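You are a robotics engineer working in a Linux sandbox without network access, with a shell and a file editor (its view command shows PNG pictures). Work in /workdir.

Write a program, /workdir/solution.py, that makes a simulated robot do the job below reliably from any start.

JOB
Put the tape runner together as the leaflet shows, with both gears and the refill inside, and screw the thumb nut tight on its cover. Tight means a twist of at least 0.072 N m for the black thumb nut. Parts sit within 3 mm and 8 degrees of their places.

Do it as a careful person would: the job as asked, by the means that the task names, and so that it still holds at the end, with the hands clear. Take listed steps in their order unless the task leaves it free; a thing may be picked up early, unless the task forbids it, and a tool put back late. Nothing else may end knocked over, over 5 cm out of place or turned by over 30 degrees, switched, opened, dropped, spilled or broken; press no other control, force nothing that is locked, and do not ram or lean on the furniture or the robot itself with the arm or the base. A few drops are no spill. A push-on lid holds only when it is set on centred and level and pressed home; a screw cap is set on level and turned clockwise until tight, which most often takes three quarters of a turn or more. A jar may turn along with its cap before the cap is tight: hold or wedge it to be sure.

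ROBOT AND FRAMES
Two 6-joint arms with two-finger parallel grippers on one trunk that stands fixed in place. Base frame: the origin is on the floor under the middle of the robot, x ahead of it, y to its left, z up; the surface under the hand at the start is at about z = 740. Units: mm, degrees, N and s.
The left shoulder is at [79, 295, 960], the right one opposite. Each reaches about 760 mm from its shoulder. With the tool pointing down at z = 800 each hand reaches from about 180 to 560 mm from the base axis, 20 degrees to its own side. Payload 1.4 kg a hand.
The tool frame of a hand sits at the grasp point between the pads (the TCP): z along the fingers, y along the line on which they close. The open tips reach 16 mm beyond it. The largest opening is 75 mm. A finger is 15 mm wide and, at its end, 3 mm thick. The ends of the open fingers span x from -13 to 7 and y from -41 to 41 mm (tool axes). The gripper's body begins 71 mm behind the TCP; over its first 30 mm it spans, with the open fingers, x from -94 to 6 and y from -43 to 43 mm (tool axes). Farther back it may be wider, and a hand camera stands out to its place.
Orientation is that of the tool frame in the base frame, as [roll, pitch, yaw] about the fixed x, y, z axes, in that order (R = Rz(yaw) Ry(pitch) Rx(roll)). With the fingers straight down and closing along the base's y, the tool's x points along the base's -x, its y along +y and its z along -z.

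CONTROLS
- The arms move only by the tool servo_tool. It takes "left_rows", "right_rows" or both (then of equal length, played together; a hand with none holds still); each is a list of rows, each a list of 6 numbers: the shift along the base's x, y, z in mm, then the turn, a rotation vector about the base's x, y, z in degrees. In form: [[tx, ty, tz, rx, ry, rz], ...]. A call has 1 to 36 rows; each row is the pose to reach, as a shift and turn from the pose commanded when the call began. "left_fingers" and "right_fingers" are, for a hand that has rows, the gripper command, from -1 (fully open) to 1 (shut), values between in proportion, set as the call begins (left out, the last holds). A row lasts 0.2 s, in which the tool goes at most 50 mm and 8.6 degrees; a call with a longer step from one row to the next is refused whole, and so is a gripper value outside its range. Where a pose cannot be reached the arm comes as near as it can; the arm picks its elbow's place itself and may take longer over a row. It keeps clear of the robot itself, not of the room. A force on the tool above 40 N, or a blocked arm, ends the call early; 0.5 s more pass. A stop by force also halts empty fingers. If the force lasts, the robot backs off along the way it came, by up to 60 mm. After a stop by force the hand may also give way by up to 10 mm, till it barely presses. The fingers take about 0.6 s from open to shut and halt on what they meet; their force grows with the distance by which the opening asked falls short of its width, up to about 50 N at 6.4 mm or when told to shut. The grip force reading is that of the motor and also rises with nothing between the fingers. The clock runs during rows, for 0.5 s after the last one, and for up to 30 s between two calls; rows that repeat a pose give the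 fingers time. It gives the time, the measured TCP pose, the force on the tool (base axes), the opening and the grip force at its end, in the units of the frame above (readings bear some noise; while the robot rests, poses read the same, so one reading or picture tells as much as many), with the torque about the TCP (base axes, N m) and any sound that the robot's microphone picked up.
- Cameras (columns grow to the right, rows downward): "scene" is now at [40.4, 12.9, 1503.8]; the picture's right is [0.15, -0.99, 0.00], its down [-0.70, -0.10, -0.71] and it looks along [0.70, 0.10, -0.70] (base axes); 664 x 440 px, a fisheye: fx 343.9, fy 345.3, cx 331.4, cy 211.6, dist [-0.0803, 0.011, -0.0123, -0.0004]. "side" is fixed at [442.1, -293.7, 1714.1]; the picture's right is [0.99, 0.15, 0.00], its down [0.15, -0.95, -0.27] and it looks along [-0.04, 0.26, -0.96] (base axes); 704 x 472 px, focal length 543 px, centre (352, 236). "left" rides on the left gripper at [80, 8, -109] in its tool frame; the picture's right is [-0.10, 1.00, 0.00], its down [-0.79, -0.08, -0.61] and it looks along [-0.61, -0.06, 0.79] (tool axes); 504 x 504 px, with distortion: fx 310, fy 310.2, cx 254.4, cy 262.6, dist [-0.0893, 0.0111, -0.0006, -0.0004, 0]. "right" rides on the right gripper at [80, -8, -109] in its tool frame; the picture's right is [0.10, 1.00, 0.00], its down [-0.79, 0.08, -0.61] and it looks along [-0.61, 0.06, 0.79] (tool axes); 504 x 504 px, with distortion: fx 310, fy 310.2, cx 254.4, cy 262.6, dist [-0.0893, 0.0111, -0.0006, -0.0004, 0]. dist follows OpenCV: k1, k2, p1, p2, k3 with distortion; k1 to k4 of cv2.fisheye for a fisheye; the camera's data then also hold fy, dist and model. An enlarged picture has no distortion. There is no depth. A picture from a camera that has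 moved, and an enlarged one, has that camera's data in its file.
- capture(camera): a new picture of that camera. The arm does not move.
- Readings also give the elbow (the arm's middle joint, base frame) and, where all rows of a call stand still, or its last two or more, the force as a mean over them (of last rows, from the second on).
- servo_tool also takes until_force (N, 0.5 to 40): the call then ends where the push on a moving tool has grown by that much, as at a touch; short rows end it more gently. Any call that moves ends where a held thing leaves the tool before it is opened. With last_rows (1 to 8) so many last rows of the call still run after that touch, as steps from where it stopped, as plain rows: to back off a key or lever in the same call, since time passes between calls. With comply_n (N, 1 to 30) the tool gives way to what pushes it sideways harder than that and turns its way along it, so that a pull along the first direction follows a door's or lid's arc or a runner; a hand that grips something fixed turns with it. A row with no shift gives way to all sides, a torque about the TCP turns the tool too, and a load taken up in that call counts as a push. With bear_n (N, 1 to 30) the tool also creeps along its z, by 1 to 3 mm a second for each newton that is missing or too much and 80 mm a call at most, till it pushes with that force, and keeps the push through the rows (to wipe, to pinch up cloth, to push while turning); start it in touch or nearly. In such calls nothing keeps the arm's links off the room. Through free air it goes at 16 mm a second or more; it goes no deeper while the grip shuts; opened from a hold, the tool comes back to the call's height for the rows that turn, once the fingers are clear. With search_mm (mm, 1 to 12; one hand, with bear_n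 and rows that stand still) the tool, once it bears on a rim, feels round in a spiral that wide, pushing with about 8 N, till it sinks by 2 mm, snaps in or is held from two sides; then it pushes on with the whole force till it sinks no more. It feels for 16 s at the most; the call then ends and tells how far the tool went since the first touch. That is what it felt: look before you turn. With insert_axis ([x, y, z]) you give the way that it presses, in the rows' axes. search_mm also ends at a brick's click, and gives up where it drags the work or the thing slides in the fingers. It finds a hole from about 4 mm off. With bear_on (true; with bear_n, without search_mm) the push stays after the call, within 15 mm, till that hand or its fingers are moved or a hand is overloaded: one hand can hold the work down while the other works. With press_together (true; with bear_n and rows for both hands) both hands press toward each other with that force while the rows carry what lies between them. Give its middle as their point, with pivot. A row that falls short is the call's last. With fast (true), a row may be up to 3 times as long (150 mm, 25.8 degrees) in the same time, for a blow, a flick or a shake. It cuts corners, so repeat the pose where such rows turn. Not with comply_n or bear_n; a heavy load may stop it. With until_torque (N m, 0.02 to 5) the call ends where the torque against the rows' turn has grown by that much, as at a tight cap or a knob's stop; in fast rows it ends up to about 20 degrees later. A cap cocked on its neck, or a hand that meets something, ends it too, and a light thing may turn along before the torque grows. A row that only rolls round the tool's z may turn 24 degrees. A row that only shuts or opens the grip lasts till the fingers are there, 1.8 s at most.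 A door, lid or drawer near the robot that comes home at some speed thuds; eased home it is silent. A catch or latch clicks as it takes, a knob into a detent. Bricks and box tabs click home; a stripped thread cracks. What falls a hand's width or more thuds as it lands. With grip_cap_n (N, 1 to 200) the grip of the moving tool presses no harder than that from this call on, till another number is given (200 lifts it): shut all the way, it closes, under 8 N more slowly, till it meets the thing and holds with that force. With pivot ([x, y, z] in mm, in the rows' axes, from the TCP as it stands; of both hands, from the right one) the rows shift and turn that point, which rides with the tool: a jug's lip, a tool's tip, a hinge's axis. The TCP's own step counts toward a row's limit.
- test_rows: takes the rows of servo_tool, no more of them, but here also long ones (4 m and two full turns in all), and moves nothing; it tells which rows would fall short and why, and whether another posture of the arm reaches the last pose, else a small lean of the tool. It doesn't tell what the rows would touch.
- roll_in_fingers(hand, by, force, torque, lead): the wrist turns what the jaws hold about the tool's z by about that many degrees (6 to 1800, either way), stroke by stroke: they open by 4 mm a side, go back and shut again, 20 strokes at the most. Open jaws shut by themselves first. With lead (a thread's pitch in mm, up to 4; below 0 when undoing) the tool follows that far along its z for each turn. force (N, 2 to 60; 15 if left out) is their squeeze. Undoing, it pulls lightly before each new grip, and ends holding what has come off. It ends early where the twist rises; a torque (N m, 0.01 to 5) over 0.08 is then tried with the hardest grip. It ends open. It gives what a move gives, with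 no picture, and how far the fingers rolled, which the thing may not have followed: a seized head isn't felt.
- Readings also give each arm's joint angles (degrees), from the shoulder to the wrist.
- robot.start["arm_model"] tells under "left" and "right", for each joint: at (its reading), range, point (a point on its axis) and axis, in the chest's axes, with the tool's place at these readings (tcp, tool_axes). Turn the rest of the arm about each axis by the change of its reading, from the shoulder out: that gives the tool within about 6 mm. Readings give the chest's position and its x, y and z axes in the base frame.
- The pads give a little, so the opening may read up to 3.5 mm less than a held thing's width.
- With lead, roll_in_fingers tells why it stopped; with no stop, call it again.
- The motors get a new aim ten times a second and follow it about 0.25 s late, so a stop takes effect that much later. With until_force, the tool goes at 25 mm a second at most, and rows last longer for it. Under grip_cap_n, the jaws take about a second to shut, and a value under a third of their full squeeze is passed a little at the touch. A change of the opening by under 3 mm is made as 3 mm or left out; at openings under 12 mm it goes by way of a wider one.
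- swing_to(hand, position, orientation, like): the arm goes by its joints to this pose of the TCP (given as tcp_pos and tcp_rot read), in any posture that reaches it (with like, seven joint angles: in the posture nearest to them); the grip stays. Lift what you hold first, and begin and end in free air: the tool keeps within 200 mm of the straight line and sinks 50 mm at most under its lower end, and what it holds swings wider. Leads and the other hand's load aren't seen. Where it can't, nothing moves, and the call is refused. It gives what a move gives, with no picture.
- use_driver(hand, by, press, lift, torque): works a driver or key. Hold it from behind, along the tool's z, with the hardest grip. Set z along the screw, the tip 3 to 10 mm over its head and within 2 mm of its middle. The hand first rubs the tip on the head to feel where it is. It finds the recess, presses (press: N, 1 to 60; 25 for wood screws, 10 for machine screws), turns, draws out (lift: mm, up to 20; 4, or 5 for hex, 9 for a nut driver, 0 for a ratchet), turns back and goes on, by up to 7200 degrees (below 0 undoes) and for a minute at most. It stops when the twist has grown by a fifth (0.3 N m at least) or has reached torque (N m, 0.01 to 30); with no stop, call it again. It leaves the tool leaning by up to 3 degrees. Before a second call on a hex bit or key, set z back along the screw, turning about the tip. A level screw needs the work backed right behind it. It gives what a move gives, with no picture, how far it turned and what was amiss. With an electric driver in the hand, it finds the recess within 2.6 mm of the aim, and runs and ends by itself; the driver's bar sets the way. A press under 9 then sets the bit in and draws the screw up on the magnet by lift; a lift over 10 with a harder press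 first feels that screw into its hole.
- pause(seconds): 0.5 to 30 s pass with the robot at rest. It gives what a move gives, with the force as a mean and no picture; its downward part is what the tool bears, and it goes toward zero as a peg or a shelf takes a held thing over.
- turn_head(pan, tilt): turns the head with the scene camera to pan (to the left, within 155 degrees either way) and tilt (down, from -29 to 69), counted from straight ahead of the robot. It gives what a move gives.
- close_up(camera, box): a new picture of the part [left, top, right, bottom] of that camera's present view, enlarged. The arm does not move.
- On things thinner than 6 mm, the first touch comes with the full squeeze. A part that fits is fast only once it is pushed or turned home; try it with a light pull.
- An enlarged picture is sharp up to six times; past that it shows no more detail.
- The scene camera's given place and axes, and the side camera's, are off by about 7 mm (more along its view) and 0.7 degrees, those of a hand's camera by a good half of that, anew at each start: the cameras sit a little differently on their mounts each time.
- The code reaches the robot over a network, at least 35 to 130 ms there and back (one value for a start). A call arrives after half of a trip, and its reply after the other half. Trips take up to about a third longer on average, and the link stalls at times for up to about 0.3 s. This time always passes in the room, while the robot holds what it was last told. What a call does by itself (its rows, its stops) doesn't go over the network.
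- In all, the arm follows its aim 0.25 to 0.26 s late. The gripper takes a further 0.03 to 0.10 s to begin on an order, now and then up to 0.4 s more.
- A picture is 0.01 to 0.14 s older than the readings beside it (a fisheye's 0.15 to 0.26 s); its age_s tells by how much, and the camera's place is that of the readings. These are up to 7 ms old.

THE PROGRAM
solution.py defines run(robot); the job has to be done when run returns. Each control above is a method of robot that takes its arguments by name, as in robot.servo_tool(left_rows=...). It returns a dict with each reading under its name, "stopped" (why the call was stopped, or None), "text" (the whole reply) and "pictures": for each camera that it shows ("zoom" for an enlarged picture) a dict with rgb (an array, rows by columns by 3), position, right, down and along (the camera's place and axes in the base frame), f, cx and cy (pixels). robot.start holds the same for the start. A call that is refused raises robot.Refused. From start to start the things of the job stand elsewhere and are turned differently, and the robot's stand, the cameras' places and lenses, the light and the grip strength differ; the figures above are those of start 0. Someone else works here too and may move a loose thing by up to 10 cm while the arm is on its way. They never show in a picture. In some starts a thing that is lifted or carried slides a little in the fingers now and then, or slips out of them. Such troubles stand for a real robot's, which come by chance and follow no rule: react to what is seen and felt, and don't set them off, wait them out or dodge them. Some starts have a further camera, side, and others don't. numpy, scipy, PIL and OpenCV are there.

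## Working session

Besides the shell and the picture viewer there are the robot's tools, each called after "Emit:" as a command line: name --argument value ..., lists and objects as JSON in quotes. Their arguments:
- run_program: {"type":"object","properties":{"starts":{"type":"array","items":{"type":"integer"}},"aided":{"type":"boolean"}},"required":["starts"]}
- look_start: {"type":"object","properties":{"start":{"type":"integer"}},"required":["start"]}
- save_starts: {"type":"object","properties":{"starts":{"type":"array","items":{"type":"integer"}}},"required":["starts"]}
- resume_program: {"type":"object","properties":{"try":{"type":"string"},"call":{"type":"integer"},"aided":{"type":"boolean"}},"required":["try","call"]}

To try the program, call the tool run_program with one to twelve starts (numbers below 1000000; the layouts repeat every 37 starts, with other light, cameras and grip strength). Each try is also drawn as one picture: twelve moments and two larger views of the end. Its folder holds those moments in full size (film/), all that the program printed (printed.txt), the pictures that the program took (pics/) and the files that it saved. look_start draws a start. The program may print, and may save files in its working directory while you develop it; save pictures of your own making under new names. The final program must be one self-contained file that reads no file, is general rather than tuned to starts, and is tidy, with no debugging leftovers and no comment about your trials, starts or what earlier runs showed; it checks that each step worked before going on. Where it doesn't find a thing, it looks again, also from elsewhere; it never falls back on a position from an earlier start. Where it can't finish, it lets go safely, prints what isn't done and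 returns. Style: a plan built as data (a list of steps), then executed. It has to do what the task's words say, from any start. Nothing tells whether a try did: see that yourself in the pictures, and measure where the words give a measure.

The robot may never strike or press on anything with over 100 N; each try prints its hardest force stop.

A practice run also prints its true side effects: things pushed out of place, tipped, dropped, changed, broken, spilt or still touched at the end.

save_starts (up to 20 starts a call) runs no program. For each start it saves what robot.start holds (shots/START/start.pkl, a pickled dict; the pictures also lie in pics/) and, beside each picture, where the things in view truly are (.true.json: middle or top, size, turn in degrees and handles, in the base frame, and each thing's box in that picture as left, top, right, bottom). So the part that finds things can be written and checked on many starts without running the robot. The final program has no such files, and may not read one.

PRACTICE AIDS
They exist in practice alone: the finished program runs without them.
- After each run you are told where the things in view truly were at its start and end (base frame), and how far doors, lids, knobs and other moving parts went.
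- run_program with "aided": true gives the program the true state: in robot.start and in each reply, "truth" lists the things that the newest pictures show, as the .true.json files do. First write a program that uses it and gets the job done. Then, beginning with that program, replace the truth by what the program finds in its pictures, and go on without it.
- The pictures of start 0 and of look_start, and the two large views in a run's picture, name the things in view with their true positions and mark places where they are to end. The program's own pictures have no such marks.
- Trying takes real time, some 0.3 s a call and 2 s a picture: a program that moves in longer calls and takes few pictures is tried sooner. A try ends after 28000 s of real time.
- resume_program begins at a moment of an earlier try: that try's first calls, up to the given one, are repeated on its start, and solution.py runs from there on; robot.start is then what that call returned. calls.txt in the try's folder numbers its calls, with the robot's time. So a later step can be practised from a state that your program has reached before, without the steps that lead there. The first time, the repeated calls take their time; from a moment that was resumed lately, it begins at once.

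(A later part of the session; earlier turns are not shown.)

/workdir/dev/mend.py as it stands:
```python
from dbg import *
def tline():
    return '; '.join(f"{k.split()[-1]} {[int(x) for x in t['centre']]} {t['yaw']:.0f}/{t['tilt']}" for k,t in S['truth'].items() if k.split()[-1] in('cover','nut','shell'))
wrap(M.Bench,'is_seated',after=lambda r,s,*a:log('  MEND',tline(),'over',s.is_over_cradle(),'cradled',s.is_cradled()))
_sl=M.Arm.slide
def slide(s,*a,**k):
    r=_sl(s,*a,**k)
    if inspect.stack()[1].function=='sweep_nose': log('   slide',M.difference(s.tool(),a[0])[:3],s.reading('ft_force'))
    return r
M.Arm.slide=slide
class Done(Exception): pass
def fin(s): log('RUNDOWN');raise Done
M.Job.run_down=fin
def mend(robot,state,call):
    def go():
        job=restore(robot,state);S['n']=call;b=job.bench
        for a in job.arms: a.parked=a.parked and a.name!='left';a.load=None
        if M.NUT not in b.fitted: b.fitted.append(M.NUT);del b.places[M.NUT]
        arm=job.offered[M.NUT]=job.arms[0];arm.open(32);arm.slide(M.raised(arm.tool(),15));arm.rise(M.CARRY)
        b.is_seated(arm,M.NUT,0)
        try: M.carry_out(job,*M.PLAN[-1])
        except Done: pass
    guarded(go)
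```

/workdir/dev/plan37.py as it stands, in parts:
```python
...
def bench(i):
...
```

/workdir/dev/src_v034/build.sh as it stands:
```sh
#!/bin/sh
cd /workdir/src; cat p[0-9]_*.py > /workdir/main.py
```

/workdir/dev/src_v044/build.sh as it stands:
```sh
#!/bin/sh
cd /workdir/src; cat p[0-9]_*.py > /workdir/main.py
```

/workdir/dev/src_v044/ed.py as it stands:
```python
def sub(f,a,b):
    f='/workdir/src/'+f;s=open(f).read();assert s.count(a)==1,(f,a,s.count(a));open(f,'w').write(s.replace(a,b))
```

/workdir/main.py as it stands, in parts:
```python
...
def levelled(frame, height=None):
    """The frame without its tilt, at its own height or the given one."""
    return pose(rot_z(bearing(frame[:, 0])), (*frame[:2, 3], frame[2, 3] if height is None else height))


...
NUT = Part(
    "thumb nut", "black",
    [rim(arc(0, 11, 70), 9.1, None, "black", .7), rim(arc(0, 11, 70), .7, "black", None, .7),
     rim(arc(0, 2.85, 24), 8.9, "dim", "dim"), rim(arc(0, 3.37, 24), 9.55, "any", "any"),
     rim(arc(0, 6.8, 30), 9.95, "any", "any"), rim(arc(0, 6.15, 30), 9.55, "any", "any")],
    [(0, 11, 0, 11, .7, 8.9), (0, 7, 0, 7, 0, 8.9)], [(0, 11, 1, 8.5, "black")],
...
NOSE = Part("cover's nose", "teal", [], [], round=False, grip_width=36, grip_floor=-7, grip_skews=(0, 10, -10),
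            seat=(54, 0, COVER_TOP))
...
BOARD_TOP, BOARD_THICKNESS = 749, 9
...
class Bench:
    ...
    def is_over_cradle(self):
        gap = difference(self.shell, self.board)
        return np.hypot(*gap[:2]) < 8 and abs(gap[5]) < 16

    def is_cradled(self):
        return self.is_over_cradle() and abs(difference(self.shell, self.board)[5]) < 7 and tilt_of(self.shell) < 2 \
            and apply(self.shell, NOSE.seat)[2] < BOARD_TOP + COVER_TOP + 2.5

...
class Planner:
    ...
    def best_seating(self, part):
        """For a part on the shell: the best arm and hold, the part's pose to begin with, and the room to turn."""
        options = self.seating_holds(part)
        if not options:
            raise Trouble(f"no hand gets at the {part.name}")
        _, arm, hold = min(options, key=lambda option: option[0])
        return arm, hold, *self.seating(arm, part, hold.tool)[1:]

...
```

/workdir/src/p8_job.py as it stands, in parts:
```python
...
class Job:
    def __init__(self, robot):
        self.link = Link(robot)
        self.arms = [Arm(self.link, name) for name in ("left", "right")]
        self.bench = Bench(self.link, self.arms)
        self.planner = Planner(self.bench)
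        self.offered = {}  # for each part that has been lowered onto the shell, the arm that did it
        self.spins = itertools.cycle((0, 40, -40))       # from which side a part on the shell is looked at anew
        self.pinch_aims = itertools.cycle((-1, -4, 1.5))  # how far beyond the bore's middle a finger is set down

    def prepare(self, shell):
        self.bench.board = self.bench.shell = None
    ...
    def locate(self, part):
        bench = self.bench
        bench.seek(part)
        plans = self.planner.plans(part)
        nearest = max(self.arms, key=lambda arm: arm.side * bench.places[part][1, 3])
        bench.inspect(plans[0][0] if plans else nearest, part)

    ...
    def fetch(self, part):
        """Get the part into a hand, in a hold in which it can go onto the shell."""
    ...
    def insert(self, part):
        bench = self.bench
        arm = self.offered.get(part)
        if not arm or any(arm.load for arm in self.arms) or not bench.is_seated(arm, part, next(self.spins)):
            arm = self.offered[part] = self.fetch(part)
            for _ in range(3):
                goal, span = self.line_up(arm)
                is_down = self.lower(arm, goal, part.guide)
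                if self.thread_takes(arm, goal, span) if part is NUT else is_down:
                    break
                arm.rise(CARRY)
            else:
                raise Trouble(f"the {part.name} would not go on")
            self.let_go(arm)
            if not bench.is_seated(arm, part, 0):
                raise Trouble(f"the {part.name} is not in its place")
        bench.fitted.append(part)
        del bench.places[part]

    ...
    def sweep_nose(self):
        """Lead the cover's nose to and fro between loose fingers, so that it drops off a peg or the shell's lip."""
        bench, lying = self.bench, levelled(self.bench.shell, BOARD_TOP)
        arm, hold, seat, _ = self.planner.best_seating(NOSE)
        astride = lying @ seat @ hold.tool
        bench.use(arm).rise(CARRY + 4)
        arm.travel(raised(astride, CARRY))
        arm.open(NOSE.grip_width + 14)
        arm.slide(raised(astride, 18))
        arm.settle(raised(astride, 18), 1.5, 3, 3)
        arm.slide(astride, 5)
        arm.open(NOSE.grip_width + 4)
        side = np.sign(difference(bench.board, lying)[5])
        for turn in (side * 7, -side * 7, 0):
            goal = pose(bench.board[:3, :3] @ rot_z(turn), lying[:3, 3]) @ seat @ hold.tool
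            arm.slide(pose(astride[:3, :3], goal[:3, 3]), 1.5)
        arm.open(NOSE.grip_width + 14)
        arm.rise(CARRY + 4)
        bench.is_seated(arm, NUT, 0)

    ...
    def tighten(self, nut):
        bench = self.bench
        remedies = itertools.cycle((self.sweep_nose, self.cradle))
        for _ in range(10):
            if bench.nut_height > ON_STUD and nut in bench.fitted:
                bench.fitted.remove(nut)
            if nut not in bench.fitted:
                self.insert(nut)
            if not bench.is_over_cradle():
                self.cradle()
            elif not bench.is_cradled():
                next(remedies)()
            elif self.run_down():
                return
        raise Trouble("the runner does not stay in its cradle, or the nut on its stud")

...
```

```bash
cd /workdir; cut -c1-260 runs/054_start149/dbg.txt; cat runs/054_start149/printed.txt; grep -n "NUT h\|lower\|TAKES\|TROUBLE" runs/049_start149/dbg.txt | sed -n 1,60p | cut -c1-220
```

```text
[379]   sight_shell cover q=0.30 [435.1  99.7 751.2] yaw -89.7 tilt 0.0 | true mid-est [-1.2  5.1  4. ] yaw -84.0 tilt 5
[379]   sight_shell cover q=0.27 [435.   99.7 751.2] yaw -87.2 tilt 0.0 | true mid-est [-2.4  5.1  4. ] yaw -84.0 tilt 5
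[380]   sight_shell cover q=0.94 [432.9  99.4 753.7] yaw -83.2 tilt 5.1 | true mid-est [-2.9  4.8  0.5] yaw -84.0 tilt 5
[381]   NUT h=2.5 q=0.76 ([431.0, 104.0, 779.0], -81.0, 0) ([434.0, 77.0, 764.0], -84.0, 5)
[381]   SEATED thumb nut True
[381]   MEND cover [434, 77, 764] -84/5; nut [431, 104, 779] -81/0; shell [430, 76, 762] -92/0 over True cradled False
[381] tighten ['thumb nut'] t=16
[381] sweep_nose [] t=16
[384]    slide [0.1 0.2 2.7] [-0.3  0.3  1. ]
[384]   settle [-0.1 -0.2 -2.7  0.5 -0.  -0.2]
[385]    slide [-0.2 -1.1 -0.6] [-0.1  0.4  0.2]
[387]    slide [ 3.8  0.3 -4.7] [ 3.3 -1.4 -1.4]
[388]    slide [-4.6 -3.3  4.8] [-1.8  1.5  0. ]
[389]    slide [-1.7  0.8 -1.7] [ 2.3 -0.8 -0.5]
[395]   sight_shell cover q=0.35 [432.5 100.5 751.2] yaw -83.2 tilt 0.0 | true mid-est [-6.8  4.2 -0. ] yaw -91.0 tilt 0
[395]   sight_shell cover q=0.97 [432.4 100.5 751.3] yaw -89.9 tilt 0.1 | true mid-est [-3.4  4.4 -0.1] yaw -91.0 tilt 0
[396]   NUT h=4.9 q=0.80 ([430.0, 104.0, 779.0], -81.0, 0) ([429.0, 77.0, 760.0], -91.0, 0)
[396]   SEATED thumb nut True
[396]   MEND cover [429, 77, 760] -91/0; nut [430, 104, 779] -81/0; shell [430, 76, 762] -91/0 over True cradled True
[396] RUNDOWN
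[396] END t=53
59:[84] lower ['left'] t=113
77:[100]   lower -> True
120:[160] lower ['left'] t=195
134:[172]   lower -> True
152:[190] lower ['left'] t=229
166:[202]   lower -> True
209:[257] lower ['left'] t=318
227:[273]   lower -> True
255:[306] lower ['left'] t=391
269:[318]   lower -> True
299:[352] lower ['left'] t=459
315:[366]   lower -> True
325:[375]   NUT h=inf q=0.08 ([431.0, 103.0, 779.0], -81.0, 0) ([434.0, 76.0, 764.0], -84.0, 5)
328:[377]   TAKES False
337:[384] lower ['left'] t=568
381:[426]   lower -> False
391:[435]   NUT h=-2.6 q=0.32 ([432.0, 106.0, 782.0], -85.0, 7) ([458.0, 120.0, 768.0], 30.0, 13)
392:[435]   TAKES True
397:[445]   NUT h=2.3 q=0.31 ([432.0, 108.0, 782.0], -85.0, 8) ([457.0, 121.0, 768.0], 30.0, 15)
405:[456] lower ['left'] t=879
431:[480]   lower -> True
435:[489]   NUT h=inf q=0.18 ([428.0, 105.0, 780.0], 158.0, 4) ([435.0, 77.0, 767.0], -77.0, 6)
441:[495]   NUT h=inf q=0.10 ([428.0, 105.0, 780.0], 158.0, 4) ([435.0, 77.0, 767.0], -77.0, 6)
469:[525] lower ['left'] t=1094
489:[543]   lower -> True
499:[552]   NUT h=5.4 q=0.32 ([430.0, 105.0, 783.0], 99.0, 2) ([456.0, 94.0, 770.0], -23.0, 5)
500:[552]   TAKES True
505:[561]   NUT h=inf q=0.10 ([430.0, 100.0, 783.0], 100.0, 10) ([456.0, 92.0, 767.0], -23.0, 4)
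507:[561] TROUBLE the thumb nut is not in its place
514:[569]   NUT h=inf q=0.08 ([430.0, 100.0, 783.0], 100.0, 10) ([456.0, 92.0, 767.0], -23.0, 4)
529:[591] TROUBLE no hand gets at the thumb nut where it lies
536:[599]   NUT h=2.7 q=0.37 ([430.0, 100.0, 783.0], 100.0, 10) ([456.0, 92.0, 767.0], -23.0, 4)
542:[609] lower ['left'] t=1283
584:[649]   lower -> False
588:[658]   NUT h=4.5 q=0.50 ([432.0, 106.0, 780.0], 22.0, 4) ([424.0, 78.0, 764.0], -104.0, 4)
594:[668] lower ['left'] t=1556
607:[679]   lower -> True
609:[687]   NUT h=4.5 q=0.77 ([431.0, 103.0, 778.0], 34.0, 0) ([430.0, 75.0, 760.0], -91.0, 0)
620:[698]   NUT h=4.0 q=0.73 ([431.0, 103.0, 778.0], 34.0, 0) ([430.0, 75.0, 760.0], -91.0, 0)
631:[717]   NUT h=3.9 q=0.70 ([431.0, 102.0, 778.0], -134.0, 0) ([430.0, 75.0, 760.0], -91.0, 0)
642:[730]   NUT h=3.4 q=0.68 ([431.0, 102.0, 778.0], 49.0, 0) ([430.0, 74.0, 760.0], -91.0, 0)
653:[744]   NUT h=2.8 q=0.68 ([431.0, 102.0, 777.0], -125.0, 0) ([430.0, 75.0, 760.0], -91.0, 0)
664:[757]   NUT h=2.3 q=0.67 ([431.0, 102.0, 777.0], 63.0, 0) ([431.0, 75.0, 760.0], -91.0, 0)
675:[774]   NUT h=2.4 q=0.64 ([432.0, 102.0, 776.0], -95.0, 0) ([430.0, 74.0, 760.0], -91.0, 0)
686:[787]   NUT h=1.8 q=0.59 ([432.0, 101.0, 776.0], 92.0, 0) ([431.0, 74.0, 760.0], -91.0, 0)
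697:[801]   NUT h=1.4 q=0.59 ([432.0, 101.0, 776.0], -87.0, 0) ([431.0, 74.0, 760.0], -91.0, 0)
708:[818]   NUT h=1.0 q=0.59 ([432.0, 101.0, 775.0], 113.0, 0) ([431.0, 74.0, 760.0], -91.0, 0)
719:[835]   NUT h=0.8 q=0.61 ([431.0, 101.0, 775.0], -24.0, 0) ([430.0, 74.0, 760.0], -91.0, 0)
731:[855]   NUT h=0.4 q=0.59 ([430.0, 102.0, 775.0], -161.0, 0) ([430.0, 74.0, 760.0], -89.0, 0)
742:[868]   NUT h=-0.2 q=0.61 ([431.0, 102.0, 774.0], 46.0, 0) ([431.0, 75.0, 760.0], -90.0, 0)
752:[887]   NUT h=-0.1 q=0.61 ([431.0, 102.0, 774.0], 15.0, 0) ([431.0, 74.0, 760.0], -92.0, 0)
```

Emit:
resume_program --try "049_start155" --call 485 --aided true

```text
start 155: the program ran to its end; ended at 651 s after 24 calls; force stops 0; side effects: none; picture: runs/055_start155/film.png
truly, at the start (base frame, mm): large red gear middle [407.0, 15.0, 756.0], turned 177.0 degrees; small blue gear middle [318.0, -60.0, 756.0], turned -3.0 degrees; tape refill middle [564.0, 206.0, 754.0], turned 130.0 degrees; teal runner cover middle [588.0, 44.0, 755.0], turned -92.0 degrees; black thumb nut middle [394.0, 110.0, 754.0], turned 87.0 degrees; runner parts board middle [445.0, 80.0, 747.0], turned -90.0 degrees; grey runner shell middle [480.0, 76.0, 762.0], turned -90.0 degrees
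truly, at the end (base frame, mm): teal runner cover middle [480.0, 76.0, 760.0], turned -91.0 degrees; black thumb nut middle [480.0, 103.0, 779.0], turned 31.0 degrees; grey runner shell middle [480.0, 75.0, 762.0], turned -91.0 degrees; runner parts board middle [445.0, 80.0, 747.0], turned -90.0 degrees; tape runner leaflet middle [773.0, 165.0, 873.0], turned -83.0 degrees; red foam heart middle [587.0, -489.0, 754.0], turned -90.0 degrees; foam sticker f middle [590.0, -423.0, 754.0], turned -90.0 degrees; foam sticker o middle [590.0, -555.0, 754.0], turned -90.0 degrees
```

Emit:
resume_program --try "049_start166" --call 410 --aided true

```text
start 166: the program ran to its end; ended at 563 s after 21 calls; force stops 0; side effects: none; picture: runs/056_start166/film.png
truly, at the start (base frame, mm): large red gear middle [409.0, 130.0, 756.0], turned -167.0 degrees; small blue gear middle [428.0, -72.0, 756.0], turned -54.0 degrees; tape refill middle [654.0, 296.0, 745.0], turned 92.0 degrees; teal runner cover middle [637.0, -42.0, 755.0], turned 96.0 degrees; black thumb nut middle [443.0, 43.0, 754.0], turned 152.0 degrees; runner parts board middle [495.0, 80.0, 747.0], turned -90.0 degrees; grey runner shell middle [530.0, 76.0, 762.0], turned -90.0 degrees
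truly, at the end (base frame, mm): large red gear middle [531.0, 103.0, 758.0], turned -87.0 degrees; small blue gear middle [530.0, 71.0, 758.0], turned 28.0 degrees; tape refill middle [530.0, 67.0, 760.0], turned -92.0 degrees; teal runner cover middle [529.0, 75.0, 764.0], turned -94.0 degrees; black thumb nut middle [531.0, 102.0, 779.0], turned 90.0 degrees; grey runner shell middle [531.0, 74.0, 762.0], turned -91.0 degrees; runner parts board middle [495.0, 80.0, 747.0], turned -90.0 degrees; tape runner leaflet middle [808.0, 111.0, 873.0], turned -93.0 degrees; red foam heart middle [637.0, -489.0, 754.0], turned -90.0 degrees; foam sticker f middle [640.0, -423.0, 754.0], turned -90.0 degrees; foam sticker o middle [640.0, -555.0, 754.0], turned -90.0 degrees
Trying to screw the thumb nut tight: a pose is beyond the left arm's reach.
Trying to screw the thumb nut tight: a pose is beyond the left arm's reach.
Trying to screw the thumb nut tight: a pose is beyond the left arm's reach.
Trying to screw the thumb nut tight: a pose is beyond the left arm's reach.
Trying to screw the thumb nut tight: a pose is beyond the left arm's reach.
Trying to screw the thumb nut tight: a pose is beyond the left arm's reach.
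```

Emit:
resume_program --try "049_start155" --call 592 --aided true

```text
start 155: the program ran to its end; ended at 785 s after 28 calls; force stops 0; side effects: none; picture: runs/057_start155/film.png
truly, at the start (base frame, mm): large red gear middle [407.0, 15.0, 756.0], turned 177.0 degrees; small blue gear middle [318.0, -60.0, 756.0], turned -3.0 degrees; tape refill middle [564.0, 206.0, 754.0], turned 130.0 degrees; teal runner cover middle [588.0, 44.0, 755.0], turned -92.0 degrees; black thumb nut middle [394.0, 110.0, 754.0], turned 87.0 degrees; runner parts board middle [445.0, 80.0, 747.0], turned -90.0 degrees; grey runner shell middle [480.0, 76.0, 762.0], turned -90.0 degrees
truly, at the end (base frame, mm): teal runner cover middle [480.0, 77.0, 760.0], turned -91.0 degrees; black thumb nut middle [481.0, 104.0, 779.0], turned -82.0 degrees; grey runner shell middle [480.0, 76.0, 762.0], turned -91.0 degrees; runner parts board middle [445.0, 80.0, 747.0], turned -90.0 degrees; tape runner leaflet middle [773.0, 165.0, 873.0], turned -83.0 degrees; red foam heart middle [587.0, -489.0, 754.0], turned -90.0 degrees; foam sticker f middle [590.0, -423.0, 754.0], turned -90.0 degrees; foam sticker o middle [590.0, -555.0, 754.0], turned -90.0 degrees
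```

```bash
cd /workdir; for r in 055_start155 056_start166 057_start155; do echo == $r; cut -c1-220 runs/$r/dbg.txt | head -50; done
```

```text
== 055_start155
[492]   sight_shell cover q=0.24 [483.1 106.9 751.4] yaw -88.7 tilt 0.1 | true mid-est [-5.8 -3.   3.8] yaw -94.0 tilt 4
[492]   sight_shell cover q=0.37 [482.1 107.  751.3] yaw -92.0 tilt 0.0 | true mid-est [-3.2 -3.2  3.9] yaw -94.0 tilt 4
[493]   sight_shell cover q=0.93 [482.3 106.4 753.7] yaw -93.0 tilt 3.6 | true mid-est [-2.5 -2.9  0.5] yaw -94.0 tilt 4
[494]   NUT h=3.0 q=0.82 ([480.0, 103.0, 779.0], 30.0, 0) ([478.0, 76.0, 764.0], -94.0, 4)
[494]   SEATED thumb nut True
[494]   MEND cover [478, 76, 764] -94/4; nut [480, 103, 779] 30/0; shell [480, 75, 762] -91/0 over True cradled False
[494] tighten ['thumb nut'] t=13
[494] sweep_nose [] t=13
[497]    slide [-0.9  0.5  1. ] [-2.   1.5  0.2]
[497]   settle [ 0.9 -0.5 -1.   0.2 -0.3 -0.1]
[498]    slide [ 1.  -1.1  2.2] [0.3 0.5 0.9]
[500]    slide [-3.  -4.3  1.2] [-3.9  1.  -0.4]
[501]    slide [ 3.   0.5 -5. ] [ 3.2 -2.  -1. ]
[502]    slide [ 0.3 -0.8  5.3] [-2.5  1.9  0. ]
[508]   sight_shell cover q=1.00 [482.6 106.6 751.1] yaw -90.4 tilt 0.1 | true mid-est [-2.4 -2.8  0.1] yaw -91.0 tilt 0
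[509]   NUT h=5.2 q=0.89 ([480.0, 103.0, 779.0], 31.0, 0) ([480.0, 76.0, 760.0], -91.0, 0)
[509]   SEATED thumb nut True
[509]   MEND cover [480, 76, 760] -91/0; nut [480, 103, 779] 31/0; shell [480, 75, 762] -91/0 over True cradled True
[509] RUNDOWN
[509] END t=62
== 056_start166
[417]   sight_shell cover q=0.24 [536.4 106.  751.3] yaw -89.2 tilt 0.0 | true mid-est [-7.7 -3.2  3.9] yaw -94.0 tilt 5
[417]   sight_shell cover q=0.34 [536.1 106.  751.3] yaw -92.9 tilt 0.0 | true mid-est [-5.7 -3.2  3.9] yaw -94.0 tilt 5
[418]   sight_shell cover q=0.94 [536.4 105.3 753.8] yaw -94.2 tilt 3.9 | true mid-est [-5.  -2.9  0.3] yaw -94.0 tilt 5
[419]   NUT h=2.6 q=0.92 ([531.0, 102.0, 779.0], 90.0, 0) ([529.0, 75.0, 764.0], -94.0, 5)
[419]   SEATED thumb nut True
[419]   MEND cover [529, 75, 764] -94/5; nut [531, 102, 779] 90/0; shell [531, 74, 762] -91/0 over True cradled False
[419] tighten ['thumb nut'] t=439
[419] sweep_nose [] t=439
[419] TROUBLE a pose is beyond the left arm's reach
[419] recover [] t=439
[421] tighten ['thumb nut'] t=440
[421] sweep_nose [] t=440
[421] TROUBLE a pose is beyond the left arm's reach
[421] recover [] t=440
[423] tighten ['thumb nut'] t=441
[423] sweep_nose [] t=441
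[423] TROUBLE a pose is beyond the left arm's reach
[423] recover [] t=441
[425] tighten ['thumb nut'] t=442
[425] sweep_nose [] t=442
[425] TROUBLE a pose is beyond the left arm's reach
[425] recover [] t=442
[427] tighten ['thumb nut'] t=443
[427] sweep_nose [] t=443
[427] TROUBLE a pose is beyond the left arm's reach
[427] recover [] t=443
[429] tighten ['thumb nut'] t=444
[429] sweep_nose [] t=444
[429] TROUBLE a pose is beyond the left arm's reach
[429] recover [] t=444
[431] END t=445
== 057_start155
[599]   sight_shell cover q=0.14 [483.2 107.6 751.2] yaw 39.6 tilt 0.0 | true mid-est [-27.6 -47.4   4. ] yaw -97.0 tilt 4
[599]   sight_shell cover q=0.15 [483.2 107.6 751.2] yaw 42.6 tilt 0.0 | true mid-est [-26.7 -48.5   4. ] yaw -97.0 tilt 4
[600]   sight_shell cover q=0.96 [480.8 107.7 754.6] yaw -95.6 tilt 3.7 | true mid-est [-1.5 -2.4 -0.8] yaw -97.0 tilt 4
[601]   NUT h=3.8 q=0.79 ([480.0, 107.0, 780.0], -87.0, 4) ([477.0, 78.0, 764.0], -97.0, 4)
[601]   SEATED thumb nut True
[601]   MEND cover [477, 78, 764] -97/4; nut [480, 107, 780] -87/4; shell [477, 78, 766] -96/4 over True cradled False
[601] tighten ['thumb nut'] t=524
[601] sweep_nose [] t=524
[605]    slide [-0.4 -0.6  4.1] [-1.1  0.3  0.3]
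[606]   settle [ 0.8  0.4 -0.5 -0.1 -0.1  0.1]
[607]    slide [ 0.2 -1.1  0.9] [-0.2  0.6  1.2]
[609]    slide [-2.8 -3.2 -0.4] [-6.4  3.9  0.1]
[610]    slide [ 3.9  1.4 -4.9] [ 3.5 -2.3 -0.4]
[611]    slide [-0.2 -0.   4.4] [-1.6  0.  -0.6]
[619]   sight_shell cover q=0.37 [482.8 107.8 751.3] yaw -95.5 tilt 0.0 | true mid-est [-0.1 -3.1 -0.1] yaw -91.0 tilt 0
[619]   sight_shell cover q=0.99 [482.9 107.8 751.2] yaw -90.9 tilt 0.1 | true mid-est [-2.5 -3.  -0. ] yaw -91.0 tilt 0
[620]   NUT h=5.0 q=0.87 ([481.0, 104.0, 779.0], -82.0, 0) ([480.0, 77.0, 760.0], -91.0, 0)
[620]   SEATED thumb nut True
[620]   MEND cover [480, 77, 760] -91/0; nut [481, 104, 779] -82/0; shell [480, 76, 762] -91/0 over True cradled True
[620] RUNDOWN
[620] END t=570
```

```bash
cd /workdir/src; cat ed.py; python3 - <<'E'
from ed import sub
sub('p8_job.py','''        bench, lying = self.bench, levelled(self.bench.shell, BOARD_TOP)
        arm, hold, seat, _ = self.planner.best_seating(NOSE)
''','''        bench = self.bench
        lying = bench.shell = levelled(bench.shell, BOARD_TOP)
        arm, hold, seat, _ = self.planner.best_seating(NOSE)
''')
sub('p8_job.py','''        remedies = itertools.cycle((self.sweep_nose, self.cradle))
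''','')
sub('p8_job.py','''                next(remedies)()
''','''                next(self.remedies)()
''')
sub('p8_job.py','''how far beyond the bore's middle a finger is set down
''','''how far beyond the bore's middle a finger is set down
        self.remedies = itertools.cycle((self.sweep_nose, self.sweep_nose, self.cradle))  # for a runner that lies askew
''')
sub('p8_job.py','''            arm = self.offered[part] = self.fetch(part)
''','''            if part is NUT and bench.is_over_cradle() and not bench.is_cradled() and not any(arm.load for arm in self.arms):
                self.sweep_nose()
            arm = self.offered[part] = self.fetch(part)
''')
E
sh build.sh; cd ..; cat > solution.py <<'E'
import sys; sys.path.insert(0,'/workdir/dev')
from mend import *
def run(robot): return mend(robot,'/workdir/runs/049_start166/state_352.pkl',410)
E
```

```text
def sub(f,a,b):
    f='/workdir/src/'+f;s=open(f).read();assert s.count(a)==1,(f,a,s.count(a));open(f,'w').write(s.replace(a,b))
```

Emit:
resume_program --try "049_start166" --call 410 --aided true

```text
start 166: the program ran to its end; ended at 585 s after 27 calls; force stops 0; side effects: none; picture: runs/058_start166/film.png
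truly, at the start (base frame, mm): large red gear middle [409.0, 130.0, 756.0], turned -167.0 degrees; small blue gear middle [428.0, -72.0, 756.0], turned -54.0 degrees; tape refill middle [654.0, 296.0, 745.0], turned 92.0 degrees; teal runner cover middle [637.0, -42.0, 755.0], turned 96.0 degrees; black thumb nut middle [443.0, 43.0, 754.0], turned 152.0 degrees; runner parts board middle [495.0, 80.0, 747.0], turned -90.0 degrees; grey runner shell middle [530.0, 76.0, 762.0], turned -90.0 degrees
truly, at the end (base frame, mm): teal runner cover middle [531.0, 74.0, 760.0], turned -91.0 degrees; black thumb nut middle [531.0, 102.0, 779.0], turned 90.0 degrees; grey runner shell middle [531.0, 74.0, 762.0], turned -91.0 degrees; runner parts board middle [495.0, 80.0, 747.0], turned -90.0 degrees; tape runner leaflet middle [808.0, 111.0, 873.0], turned -93.0 degrees; red foam heart middle [637.0, -489.0, 754.0], turned -90.0 degrees; foam sticker f middle [640.0, -423.0, 754.0], turned -90.0 degrees; foam sticker o middle [640.0, -555.0, 754.0], turned -90.0 degrees
```

```bash
cd /workdir; cat > solution.py <<'E'
import sys; sys.path.insert(0,'/workdir/dev')
from dbg import *
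E
```

```text
(no output)
```

Emit:
run_program --starts '[57,58,60,61,63,64,65,66]' --aided true

```text
start 57: the program ran to its end; ended at 911 s after 697 calls; force stops 0; side effects: none; picture: runs/059_start57/film.png
truly, at the start (base frame, mm): large red gear middle [353.0, 4.0, 756.0], turned -58.0 degrees; small blue gear middle [273.0, 1.0, 756.0], turned -30.0 degrees; tape refill middle [499.0, 220.0, 754.0], turned -16.0 degrees; teal runner cover middle [530.0, -212.0, 757.0], turned 69.0 degrees; black thumb nut middle [310.0, -80.0, 754.0], turned -18.0 degrees; runner parts board middle [395.0, -20.0, 747.0], turned -90.0 degrees; grey runner shell middle [430.0, -24.0, 762.0], turned -90.0 degrees; tape runner leaflet middle [721.0, 7.0, 873.0], turned -93.0 degrees; foam sticker f middle [540.0, -523.0, 754.0], turned -90.0 degrees
truly, at the end (base frame, mm): large red gear middle [431.0, 3.0, 758.0], turned -155.0 degrees; small blue gear middle [431.0, -28.0, 758.0], turned -2.0 degrees; tape refill middle [432.0, -33.0, 760.0], turned -88.0 degrees; teal runner cover middle [430.0, -25.0, 760.0], turned -91.0 degrees; black thumb nut middle [432.0, 3.0, 774.0], turned 1.0 degrees; foam sticker f middle [540.0, -523.0, 754.0], turned -90.0 degrees; red foam heart middle [537.0, -589.0, 754.0], turned -90.0 degrees; foam sticker o middle [540.0, -655.0, 754.0], turned -90.0 degrees; foam sticker p middle [618.0, -523.0, 754.0], turned -90.0 degrees; foam sticker c middle [618.0, -589.0, 754.0], turned -90.0 degrees; foam sticker n middle [618.0, -655.0, 754.0], turned -90.0 degrees
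Trying to put the cover on: the cover is not where it was seen.
Trying to screw the thumb nut tight: the fingers slid off the thumb nut.
Getting the hands up: the left arm fell short.
The tape runner is together and its thumb nut is tight.

start 58: the program ran to its end; ended at 787 s after 582 calls; force stops 0; side effects: none; picture: runs/059_start58/film.png
truly, at the start (base frame, mm): large red gear middle [428.0, 226.0, 756.0], turned 106.0 degrees; small blue gear middle [440.0, -97.0, 756.0], turned 148.0 degrees; tape refill middle [558.0, 268.0, 754.0], turned -101.0 degrees; teal runner cover middle [552.0, -96.0, 758.0], turned -44.0 degrees; black thumb nut middle [419.0, 62.0, 754.0], turned -169.0 degrees; runner parts board middle [445.0, 130.0, 747.0], turned -90.0 degrees; grey runner shell middle [480.0, 126.0, 762.0], turned -90.0 degrees; foam sticker f middle [590.0, -373.0, 754.0], turned -90.0 degrees
truly, at the end (base frame, mm): large red gear middle [481.0, 152.0, 758.0], turned 176.0 degrees; small blue gear middle [480.0, 121.0, 758.0], turned -165.0 degrees; tape refill middle [480.0, 116.0, 760.0], turned -91.0 degrees; teal runner cover middle [481.0, 124.0, 760.0], turned -91.0 degrees; black thumb nut middle [482.0, 152.0, 774.0], turned -129.0 degrees; red foam heart middle [587.0, -439.0, 754.0], turned -90.0 degrees; foam sticker o middle [590.0, -505.0, 754.0], turned -90.0 degrees; foam sticker f middle [590.0, -373.0, 754.0], turned -90.0 degrees; runner parts board middle [446.0, 130.0, 747.0], turned -90.0 degrees
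The tape runner is together and its thumb nut is tight.

start 60: the program ran to its end; ended at 814 s after 582 calls; force stops 0; side effects: none; picture: runs/059_start60/film.png
truly, at the start (base frame, mm): large red gear middle [368.0, 162.0, 756.0], turned 42.0 degrees; small blue gear middle [449.0, -176.0, 747.0], turned -8.0 degrees; tape refill middle [517.0, 279.0, 754.0], turned 90.0 degrees; teal runner cover middle [554.0, -120.0, 758.0], turned -52.0 degrees; black thumb nut middle [424.0, 176.0, 754.0], turned 62.0 degrees; runner parts board middle [445.0, 130.0, 747.0], turned -90.0 degrees; grey runner shell middle [480.0, 126.0, 762.0], turned -90.0 degrees; red foam heart middle [587.0, -439.0, 754.0], turned -90.0 degrees; foam sticker f middle [590.0, -373.0, 754.0], turned -90.0 degrees; foam sticker o middle [590.0, -505.0, 754.0], turned -90.0 degrees; foam sticker c middle [668.0, -439.0, 754.0], turned -90.0 degrees; foam sticker p middle [668.0, -373.0, 754.0], turned -90.0 degrees; foam sticker n middle [668.0, -505.0, 754.0], turned -90.0 degrees
truly, at the end (base frame, mm): large red gear middle [482.0, 152.0, 758.0], turned 20.0 degrees; small blue gear middle [481.0, 121.0, 758.0], turned -20.0 degrees; tape refill middle [480.0, 116.0, 760.0], turned -93.0 degrees; teal runner cover middle [481.0, 125.0, 760.0], turned -91.0 degrees; black thumb nut middle [481.0, 152.0, 774.0], turned 115.0 degrees; red foam heart middle [587.0, -439.0, 754.0], turned -90.0 degrees; foam sticker o middle [590.0, -505.0, 754.0], turned -90.0 degrees; foam sticker f middle [590.0, -373.0, 754.0], turned -90.0 degrees; runner parts board middle [445.0, 130.0, 747.0], turned -90.0 degrees; grey runner shell middle [481.0, 124.0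, 762.0], turned -90.0 degrees
Trying to start the thumb nut on the stud: the thumb nut is not where it was seen.
The tape runner is together and its thumb nut is tight.

start 61: the program ran to its end; ended at 753 s after 575 calls; force stops 0; side effects: none; picture: runs/059_start61/film.png
truly, at the start (base frame, mm): large red gear middle [534.0, 88.0, 756.0], turned 144.0 degrees; small blue gear middle [327.0, -82.0, 747.0], turned -9.0 degrees; tape refill middle [559.0, 248.0, 752.0], turned 133.0 degrees; teal runner cover middle [602.0, -71.0, 758.0], turned 91.0 degrees; black thumb nut middle [434.0, 19.0, 754.0], turned 117.0 degrees; runner parts board middle [495.0, -20.0, 747.0], turned -90.0 degrees; grey runner shell middle [530.0, -24.0, 762.0], turned -90.0 degrees
truly, at the end (base frame, mm): large red gear middle [507.0, -85.0, 761.0], turned -124.0 degrees; small blue gear middle [536.0, -72.0, 763.0], turned -140.0 degrees; tape refill middle [532.0, -30.0, 767.0], turned -90.0 degrees; teal runner cover middle [602.0, -71.0, 758.0], turned 91.0 degrees; black thumb nut middle [464.0, 104.0, 754.0], turned 110.0 degrees; foam sticker f middle [640.0, -523.0, 754.0], turned -90.0 degrees; red foam heart middle [637.0, -589.0, 754.0], turned -90.0 degrees
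Trying to put the refill over both hubs: the refill is not in its place.
Trying to put the refill over both hubs: the refill is not in its place.
Trying to put the refill over both hubs: the refill is not in its place.
Trying to put the refill over both hubs: the refill is not in its place.
Trying to put the refill over both hubs: the refill is not in its place.
Trying to put the refill over both hubs: the refill is not in its place.
Not done: put the refill over both hubs; put the cover on; start the thumb nut on the stud; screw the thumb nut tight.

start 63: the program ran to its end; ended at 867 s after 612 calls; force stops 0; side effects: none; picture: runs/059_start63/film.png
truly, at the start (base frame, mm): large red gear middle [454.0, 184.0, 756.0], turned -42.0 degrees; small blue gear middle [359.0, 139.0, 753.0], turned -100.0 degrees; tape refill middle [617.0, 253.0, 754.0], turned -5.0 degrees; teal runner cover middle [560.0, -2.0, 758.0], turned 0.0 degrees; black thumb nut middle [462.0, 114.0, 754.0], turned -157.0 degrees; runner parts board middle [495.0, 130.0, 747.0], turned -90.0 degrees; grey runner shell middle [530.0, 126.0, 762.0], turned -90.0 degrees
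truly, at the end (base frame, mm): large red gear middle [533.0, 150.0, 758.0], turned 26.0 degrees; small blue gear middle [531.0, 119.0, 758.0], turned -100.0 degrees; tape refill middle [530.0, 114.0, 760.0], turned -94.0 degrees; teal runner cover middle [531.0, 122.0, 760.0], turned -91.0 degrees; black thumb nut middle [532.0, 150.0, 774.0], turned -127.0 degrees; red foam heart middle [637.0, -439.0, 754.0], turned -90.0 degrees; foam sticker o middle [640.0, -505.0, 754.0], turned -90.0 degrees; foam sticker f middle [640.0, -373.0, 754.0], turned -90.0 degrees; runner parts board middle [496.0, 130.0, 747.0], turned -90.0 degrees
Trying to start the thumb nut on the stud: the thumb nut is not where it was seen.
The tape runner is together and its thumb nut is tight.

start 64: the program ran to its end; ended at 850 s after 625 calls; force stops 0; side effects: none; picture: runs/059_start64/film.png
truly, at the start (base frame, mm): large red gear middle [473.0, -22.0, 756.0], turned 57.0 degrees; small blue gear middle [384.0, -146.0, 756.0], turned -176.0 degrees; tape refill middle [562.0, 96.0, 754.0], turned -73.0 degrees; teal runner cover middle [545.0, -146.0, 758.0], turned 19.0 degrees; black thumb nut middle [360.0, 7.0, 754.0], turned -178.0 degrees; runner parts board middle [445.0, 80.0, 747.0], turned -90.0 degrees; grey runner shell middle [480.0, 76.0, 762.0], turned -90.0 degrees; tape runner leaflet middle [743.0, 134.0, 873.0], turned -90.0 degrees
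truly, at the end (base frame, mm): large red gear middle [482.0, 100.0, 758.0], turned 167.0 degrees; small blue gear middle [481.0, 68.0, 758.0], turned 85.0 degrees; tape refill middle [480.0, 64.0, 760.0], turned -93.0 degrees; teal runner cover middle [481.0, 73.0, 760.0], turned -91.0 degrees; black thumb nut middle [482.0, 100.0, 774.0], turned -135.0 degrees; red foam heart middle [587.0, -489.0, 754.0], turned -90.0 degrees; foam sticker f middle [590.0, -423.0, 754.0], turned -90.0 degrees; foam sticker o middle [590.0, -555.0, 754.0], turned -90.0 degrees; foam sticker c middle [668.0, -489.0, 754.0], turned -90.0 degrees
Trying to put the cover on: the left arm was stopped: stopped in row 4 (left hand): the held thing left the tool; the commanded pose is now the measured one.
Trying to put the cover on: the cover slipped out of the fingers.
The tape runner is together and its thumb nut is tight.

start 65: the program ran to its end; ended at 818 s after 591 calls; force stops 0; side effects: none; picture: runs/059_start65/film.png
truly, at the start (base frame, mm): large red gear middle [322.0, -50.0, 756.0], turned -24.0 degrees; small blue gear middle [383.0, -260.0, 756.0], turned 94.0 degrees; tape refill middle [471.0, 161.0, 754.0], turned -59.0 degrees; teal runner cover middle [450.0, -228.0, 758.0], turned 80.0 degrees; black thumb nut middle [371.0, 13.0, 754.0], turned 152.0 degrees; runner parts board middle [395.0, -20.0, 747.0], turned -90.0 degrees; grey runner shell middle [430.0, -24.0, 762.0], turned -90.0 degrees; tape runner leaflet middle [673.0, -22.0, 873.0], turned -90.0 degrees; foam sticker f middle [540.0, -523.0, 754.0], turned -90.0 degrees
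truly, at the end (base frame, mm): large red gear middle [431.0, 1.0, 758.0], turned -63.0 degrees; small blue gear middle [430.0, -30.0, 758.0], turned 147.0 degrees; tape refill middle [429.0, -34.0, 760.0], turned -93.0 degrees; teal runner cover middle [431.0, -26.0, 760.0], turned -91.0 degrees; black thumb nut middle [431.0, 1.0, 774.0], turned 176.0 degrees; foam sticker f middle [540.0, -523.0, 754.0], turned -90.0 degrees; red foam heart middle [537.0, -589.0, 754.0], turned -90.0 degrees; foam sticker o middle [540.0, -655.0, 754.0], turned -90.0 degrees; foam sticker p middle [618.0, -523.0, 754.0], turned -90.0 degrees; foam sticker c middle [618.0, -589.0, 754.0], turned -90.0 degrees
Trying to put the blue gear on the short post: the blue gear is not where it was seen.
Trying to put the cover on: the right arm was stopped: stopped in row 5 (right hand): the held thing left the tool; the commanded pose is now the measured one.
Getting the hands up: the cover slipped out of the fingers.
Trying to put the cover on: the cover slipped out of the fingers.
The tape runner is together and its thumb nut is tight.

start 66: the program ran to its end; ended at 770 s after 540 calls; force stops 0; side effects: none; picture: runs/059_start66/film.png
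truly, at the start (base frame, mm): large red gear middle [387.0, 69.0, 756.0], turned -114.0 degrees; small blue gear middle [375.0, -332.0, 747.0], turned 89.0 degrees; tape refill middle [537.0, 268.0, 745.0], turned -83.0 degrees; teal runner cover middle [467.0, -226.0, 758.0], turned -73.0 degrees; black thumb nut middle [348.0, -14.0, 754.0], turned 126.0 degrees; runner parts board middle [395.0, -20.0, 747.0], turned -90.0 degrees; grey runner shell middle [430.0, -24.0, 762.0], turned -90.0 degrees; tape runner leaflet middle [683.0, -44.0, 873.0], turned -94.0 degrees
truly, at the end (base frame, mm): large red gear middle [432.0, 0.0, 758.0], turned 176.0 degrees; small blue gear middle [431.0, -31.0, 758.0], turned 94.0 degrees; tape refill middle [431.0, -36.0, 760.0], turned -92.0 degrees; teal runner cover middle [431.0, -28.0, 760.0], turned -92.0 degrees; black thumb nut middle [432.0, 0.0, 774.0], turned 148.0 degrees; foam sticker f middle [540.0, -523.0, 754.0], turned -90.0 degrees; red foam heart middle [537.0, -589.0, 754.0], turned -90.0 degrees; foam sticker o middle [540.0, -655.0, 754.0], turned -90.0 degrees; foam sticker p middle [618.0, -523.0, 754.0], turned -90.0 degrees; foam sticker c middle [618.0, -589.0, 754.0], turned -90.0 degrees; foam sticker n middle [618.0, -655.0, 754.0], turned -90.0 degrees
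The tape runner is together and its thumb nut is tight.
```

```bash
cd /workdir; cat dev/d.sh; sh dev/d.sh 059_start61 "put the blue" 200 | head -120
```

```text
#!/bin/sh
# d.sh run [from-pattern]: compact log
r=$(ls -d /workdir/runs/$1* | tail -1)
sed -n "/${2:-STATE find}/,\$p" $r/dbg.txt | grep -v "nudge" | sed 's/| true mid-est/| T/; s/  */ /g' | cut -c1-${3:-150}
[165] STATE put the blue gear on the short post
[165] insert ['refill'] t=250
[165] fetch ['refill'] t=250
[165] locate ['refill'] t=250
[165] plans 12 [('left', 180, 20, 0, 0, False), ('left', -170, 20, 10, 0, False)]
[171] inspect refill q=0.97 [584.2 227.1 751.5] yaw 132.6 tilt 7.9 | T [-1.2 -6. -1.1] yaw 133.0 tilt 9
[171] approach ['refill'] t=259
[171] plans 12 [('left', 180, 20, 0, 0, False), ('left', -170, 20, 10, 0, False)]
[176] approach refill q=0.95 [584.2 226.8 751.3] yaw 132.4 tilt 7.7 | T [-1.2 -5.7 -0.8] yaw 133.0 tilt 9
[176] pick ['refill', 'left'] t=265
[179] settle [-0.3 -0.9 1.9 0. -0.1 -0.1]
[186] settle [ 0.7 0.2 1.6 -0.1 -0. 0.1]
[186] HOLD l-46/26
[187] shut 36.8
[189] sight_load refill q=0.90 [581.8 227.7 793.1] yaw 131.7 tilt 7.1 | T [-1.2 -5. -1.5] yaw 132.0 tilt 7
[189] in hand [ 5.2 -0.2 21.5] up [-20.6 0.2] x 0.5
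[189] lay_down ['left'] t=278
[194] settle [-0.4 0.4 -0.7 -0. 0.3 -0. ]
[194] let_go ['left'] t=289
[197] locate ['refill'] t=293
[197] plans 1 [('right', 10, -14, 10, 0, True)]
[203] inspect refill q=0.98 [ 405.9 -117. 749.5] yaw 89.4 tilt 0.7 | T [ 1.7 -1.8 -0.5] yaw 90.0 tilt 0
[203] approach ['refill'] t=303
[203] plans 1 [('right', 10, -14, 10, 0, True)]
[208] approach refill q=0.94 [ 405.1 -118.7 750. ] yaw 89.4 tilt 0.3 | T [ 2.5 -0.1 -1. ] yaw 90.0 tilt 0
[208] pick ['refill', 'right'] t=309
[210] settle [ 0.9 0.1 -0.4 -0.1 0. -0.1]
[212] settle [ 0.4 0.5 0.1 0.1 -0.2 -0. ]
[212] HOLD r99/14
[213] shut 36.4
[216] sight_load refill q=0.69 [ 405.5 -119.1 791.7] yaw 90.1 tilt 0.4 | T [ 2.5 -0.7 -0.6] yaw 90.0 tilt 0
[216] in hand [-0.5 0.1 20. ] up [13.8 -0.1] x -9.1
[216] line_up ['right'] t=318
[220] sight_shell shell q=0.84 [530.1 5.7 749. ] yaw -90.5 tilt 0.0 | T [ 1.2 -1.8 -0.5] yaw -90.0 tilt 0
[223] sight_load refill q=0.79 [530.1 6.5 773.8] yaw -90.4 tilt 0.4 | T [ 0.2 -1.7 0.4] yaw -90.0 tilt 1
[223] in hand [-0.4 0.1 19.9] up [13.8 -0.1] x -9.1
[224] sight_shell shell q=0.77 [531.1 6. 749. ] yaw -90.6 tilt 0.0 | T [ 0.2 -2.1 -0.5] yaw -90.0 tilt 0
[224] lower ['right'] t=337
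[232] settle [ 0.8 0.8 0.6 0.1 -0.3 -0. ]
[241] lower -> True
[241] let_go ['right'] t=367
[248] sight_shell shell q=0.10 [530.4 6.2 749. ] yaw -90.6 tilt 0.0 | T [-19.1 -33.3 41.5] yaw 18.0 tilt 22
[248] sight_shell shell q=0.09 [530.4 6.1 749. ] yaw -90.7 tilt 0.0 | T [-19.1 -33.2 41.5] yaw 18.0 tilt 22
[249] is_seated refill q=0.03 [531.1 6.6 754.3] yaw -91.0 tilt 0.0 | T [-11.5 -22.8 44.7] yaw 18.0 tilt 22
[249] is_seated refill q=0.09 [531.3 4.5 752.1] yaw -91.2 tilt 2.7 | T [-11.5 -20.5 48.5] yaw 18.0 tilt 22
[249] SEATED refill False
[249] TROUBLE the refill is not in its place
[249] recover [] t=451
[252] insert ['refill'] t=515
[256] sight_shell shell q=0.27 [528.9 5.9 749. ] yaw -91.2 tilt 0.0 | T [ 6.7 -49. 9.6] yaw 25.0 tilt 10
[256] sight_shell shell q=0.23 [531.5 5.8 749. ] yaw -93.6 tilt 0.0 | T [ 5.2 -49. 9.5] yaw 25.0 tilt 10
[257] is_seated refill q=0.05 [529.9 5.3 753.9] yaw -91.0 tilt 0.2 | T [-19.2 -14.5 7.2] yaw 85.0 tilt 20
[257] is_seated refill q=0.06 [530.7 5.3 752.8] yaw -90.5 tilt 1.6 | T [-20.3 -14.4 9.2] yaw 85.0 tilt 20
[257] SEATED refill False
[257] fetch ['refill'] t=519
[257] locate ['refill'] t=519
[264] identify refill q=0.91 [519.6 -80.1 749. ] yaw 88.2 tilt 15.6 | T [-9.5 -1. 15.7] yaw 85.0 tilt 20
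[265] identify cover q=0.86 [601.2 -97.8 749. ] yaw 90.9 tilt 0.5 | T [ 1.2 -1. -0. ] yaw 91.0 tilt 0
[266] identify thumb nut q=0.88 [464.2 104.9 749. ] yaw -2.5 tilt 0.8 | T [-0.3 -0.9 0.6] yaw 110.0 tilt 0
[266] SURVEY ((0, 58),) []
[266] plans 12 [('right', -60, 38, 0, 1, False), ('left', -90, 31, 0, 1, False)]
[270] inspect refill q=0.97 [506. -79.7 767.7] yaw 84.3 tilt 19.5 | T [ 1.8 -1.3 0.7] yaw 85.0 tilt 20
[270] approach ['refill'] t=538
[270] plans 13 [('right', 10, -14, 10, 0, True), ('right', 0, 0, 0, 0, False)]
[275] approach refill q=0.95 [505.5 -80.9 767.6] yaw 84.4 tilt 19.6 | T [ 2.4 -0.1 0.8] yaw 85.0 tilt 20
[275] pick ['refill', 'right'] t=546
[279] settle [ 1.8 2. 3.6 0.4 -0.5 0. ]
[285] settle [-0.7 0. 0.5 -0.1 0.1 0. ]
[285] HOLD r91/31
[286] shut 36.0
[289] sight_load refill q=0.77 [502.7 -82. 809. ] yaw 83.4 tilt 19.1 | T [0.5 0.1 0.1] yaw 83.0 tilt 20
[289] in hand [-0.3 0.1 19.6] up [14.5 0.4] x -11.5
[289] line_up ['right'] t=573
[293] sight_shell shell q=0.03 [531.4 6. 749. ] yaw -90.6 tilt 0.0 | T [ 0.9 -49.1 9.5] yaw 24.0 tilt 10
[293] sight_shell shell q=0.03 [531.3 7.4 749. ] yaw -93.6 tilt 0.0 | T [ 2.5 -50.5 9.5] yaw 24.0 tilt 10
[296] sight_load refill q=0.75 [533.1 7.9 777.9] yaw -90.6 tilt 0.7 | T [-0.7 -2.1 1.5] yaw -90.0 tilt 1
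[296] in hand [ 0.1 0.1 19.2] up [14.3 0.4] x -11.6
[297] sight_shell shell q=0.06 [531.3 5.9 749. ] yaw -90.5 tilt 0.0 | T [ 0.9 -49. 9.5] yaw 24.0 tilt 10
[297] sight_shell shell q=0.01 [531.1 6. 749. ] yaw -93.6 tilt 0.0 | T [ 2.6 -49.1 9.5] yaw 24.0 tilt 10
[297] lower ['right'] t=595
[305] settle [ 1.2 0.9 3.9 0.4 -0.3 0.1]
[315] lower -> True
[315] let_go ['right'] t=628
[322] sight_shell shell q=0.20 [531.6 6.5 749. ] yaw -90.5 tilt 0.0 | T [ 1.6 -50.6 4.5] yaw 25.0 tilt 7
[322] sight_shell shell q=0.09 [530.8 6.7 749. ] yaw -93.7 tilt 0.0 | T [ 4. -50.9 4.5] yaw 25.0 tilt 7
[323] is_seated refill q=0.26 [529.7 6. 753.8] yaw -87.6 tilt 0.3 | T [-4.2 -2.3 5. ] yaw -96.0 tilt 11
[323] is_seated refill q=0.96 [530.2 4.4 751.5] yaw -95.4 tilt 10.4 | T [ 0.2 -2.2 1.3] yaw -96.0 tilt 11
[323] SEATED refill False
[323] TROUBLE the refill is not in its place
[323] recover [] t=637
[326] insert ['refill'] t=639
[330] sight_shell shell q=0.04 [532.2 6.4 749. ] yaw -90.9 tilt 0.0 | T [ 1.2 -50.6 4.5] yaw 25.0 tilt 7
[330] sight_shell shell q=0.03 [528.4 6.8 749. ] yaw -91.0 tilt 0.0 | T [ 5.1 -50.9 4.5] yaw 25.0 tilt 7
[331] is_seated refill q=0.23 [530. 5.3 753.9] yaw -90.0 tilt 0.1 | T [-3. -1.5 5.1] yaw -96.0 tilt 11
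[331] is_seated refill q=0.97 [530.8 4.1 752. ] yaw -95.8 tilt 10.7 | T [-0.1 -2. 0.6] yaw -96.0 tilt 11
[331] SEATED refill False
[331] fetch ['refill'] t=644
[331] locate ['refill'] t=644
[331] plans 13 [('left', 0, 30, 0, 0, True), ('right', 180, 30, 0, 0, True)]
[338] inspect refill q=0.99 [529.3 3.8 753. ] yaw -95.3 tilt 10.2 | T [ 1. -1.6 -0.2] yaw -96.0 tilt 11
[338] approach ['refill'] t=655
[338] plans 13 [('left', 0, 30, 0, 0, True), ('right', 180, 30, 0, 0, True)]
[343] approach refill q=0.88 [530.1 4.3 752. ] yaw -95.8 tilt 10.6 | T [ 0.6 -2.2 0.7] yaw -96.0 tilt 11
[343] pick ['refill', 'left'] t=662
[344] settle [-0.9 -0.8 -0.7 -0.1 -0.2 -0.2]
[348] settle [-0.7 0.2 -0.1 0. -0.1 0.2]
[348] HOLD l-98/40
[349] shut 36.8
[352] sight_load refill q=0.79 [527.2 4.2 794.4] yaw -95.7 tilt 10.4 | T [ 0.3 -1.1 0.4] yaw -95.0 tilt 10
[352] in hand [ 5. -0.1 19.6] up [-28.3 -0.3] x -0.1
[352] line_up ['left'] t=675
[354] sight_shell shell q=0.07 [529.6 6.2 749. ] yaw -91.0 tilt 0.0 | T [ 3.9 -50.3 4.5] yaw 25.0 tilt 7
[354] sight_shell shell q=0.10 [531.7 6.6 749. ] yaw -93.2 tilt 0.0 | T [ 2.8 -50.7 4.5] yaw 25.0 tilt 7
[357] sight_load refill q=0.79 [531.2 5.8 773.5] yaw -90.7 tilt 0.4 | T [ 1.2 -1. 0.7] yaw -90.0 tilt 1
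[357] in hand [ 4.9 -0.1 19.6] up [-28.3 -0.2] x -0.1
[358] sight_shell shell q=0.00 [531.1 6. 749. ] yaw -90.6 tilt 0.0 | T [ 2.2 -50.1 4.5] yaw 25.0 tilt 7
[358] sight_shell shell q=0.00 [531.1 6. 749. ] yaw -93.6 tilt 0.0 | T [ 3.6 -50.1 4.5] yaw 25.0 tilt 7
[358] lower ['left'] t=685
[359] settle [ 0.2 0.2 2.1 -0. -0.1 0. ]
[367] lower -> True
```

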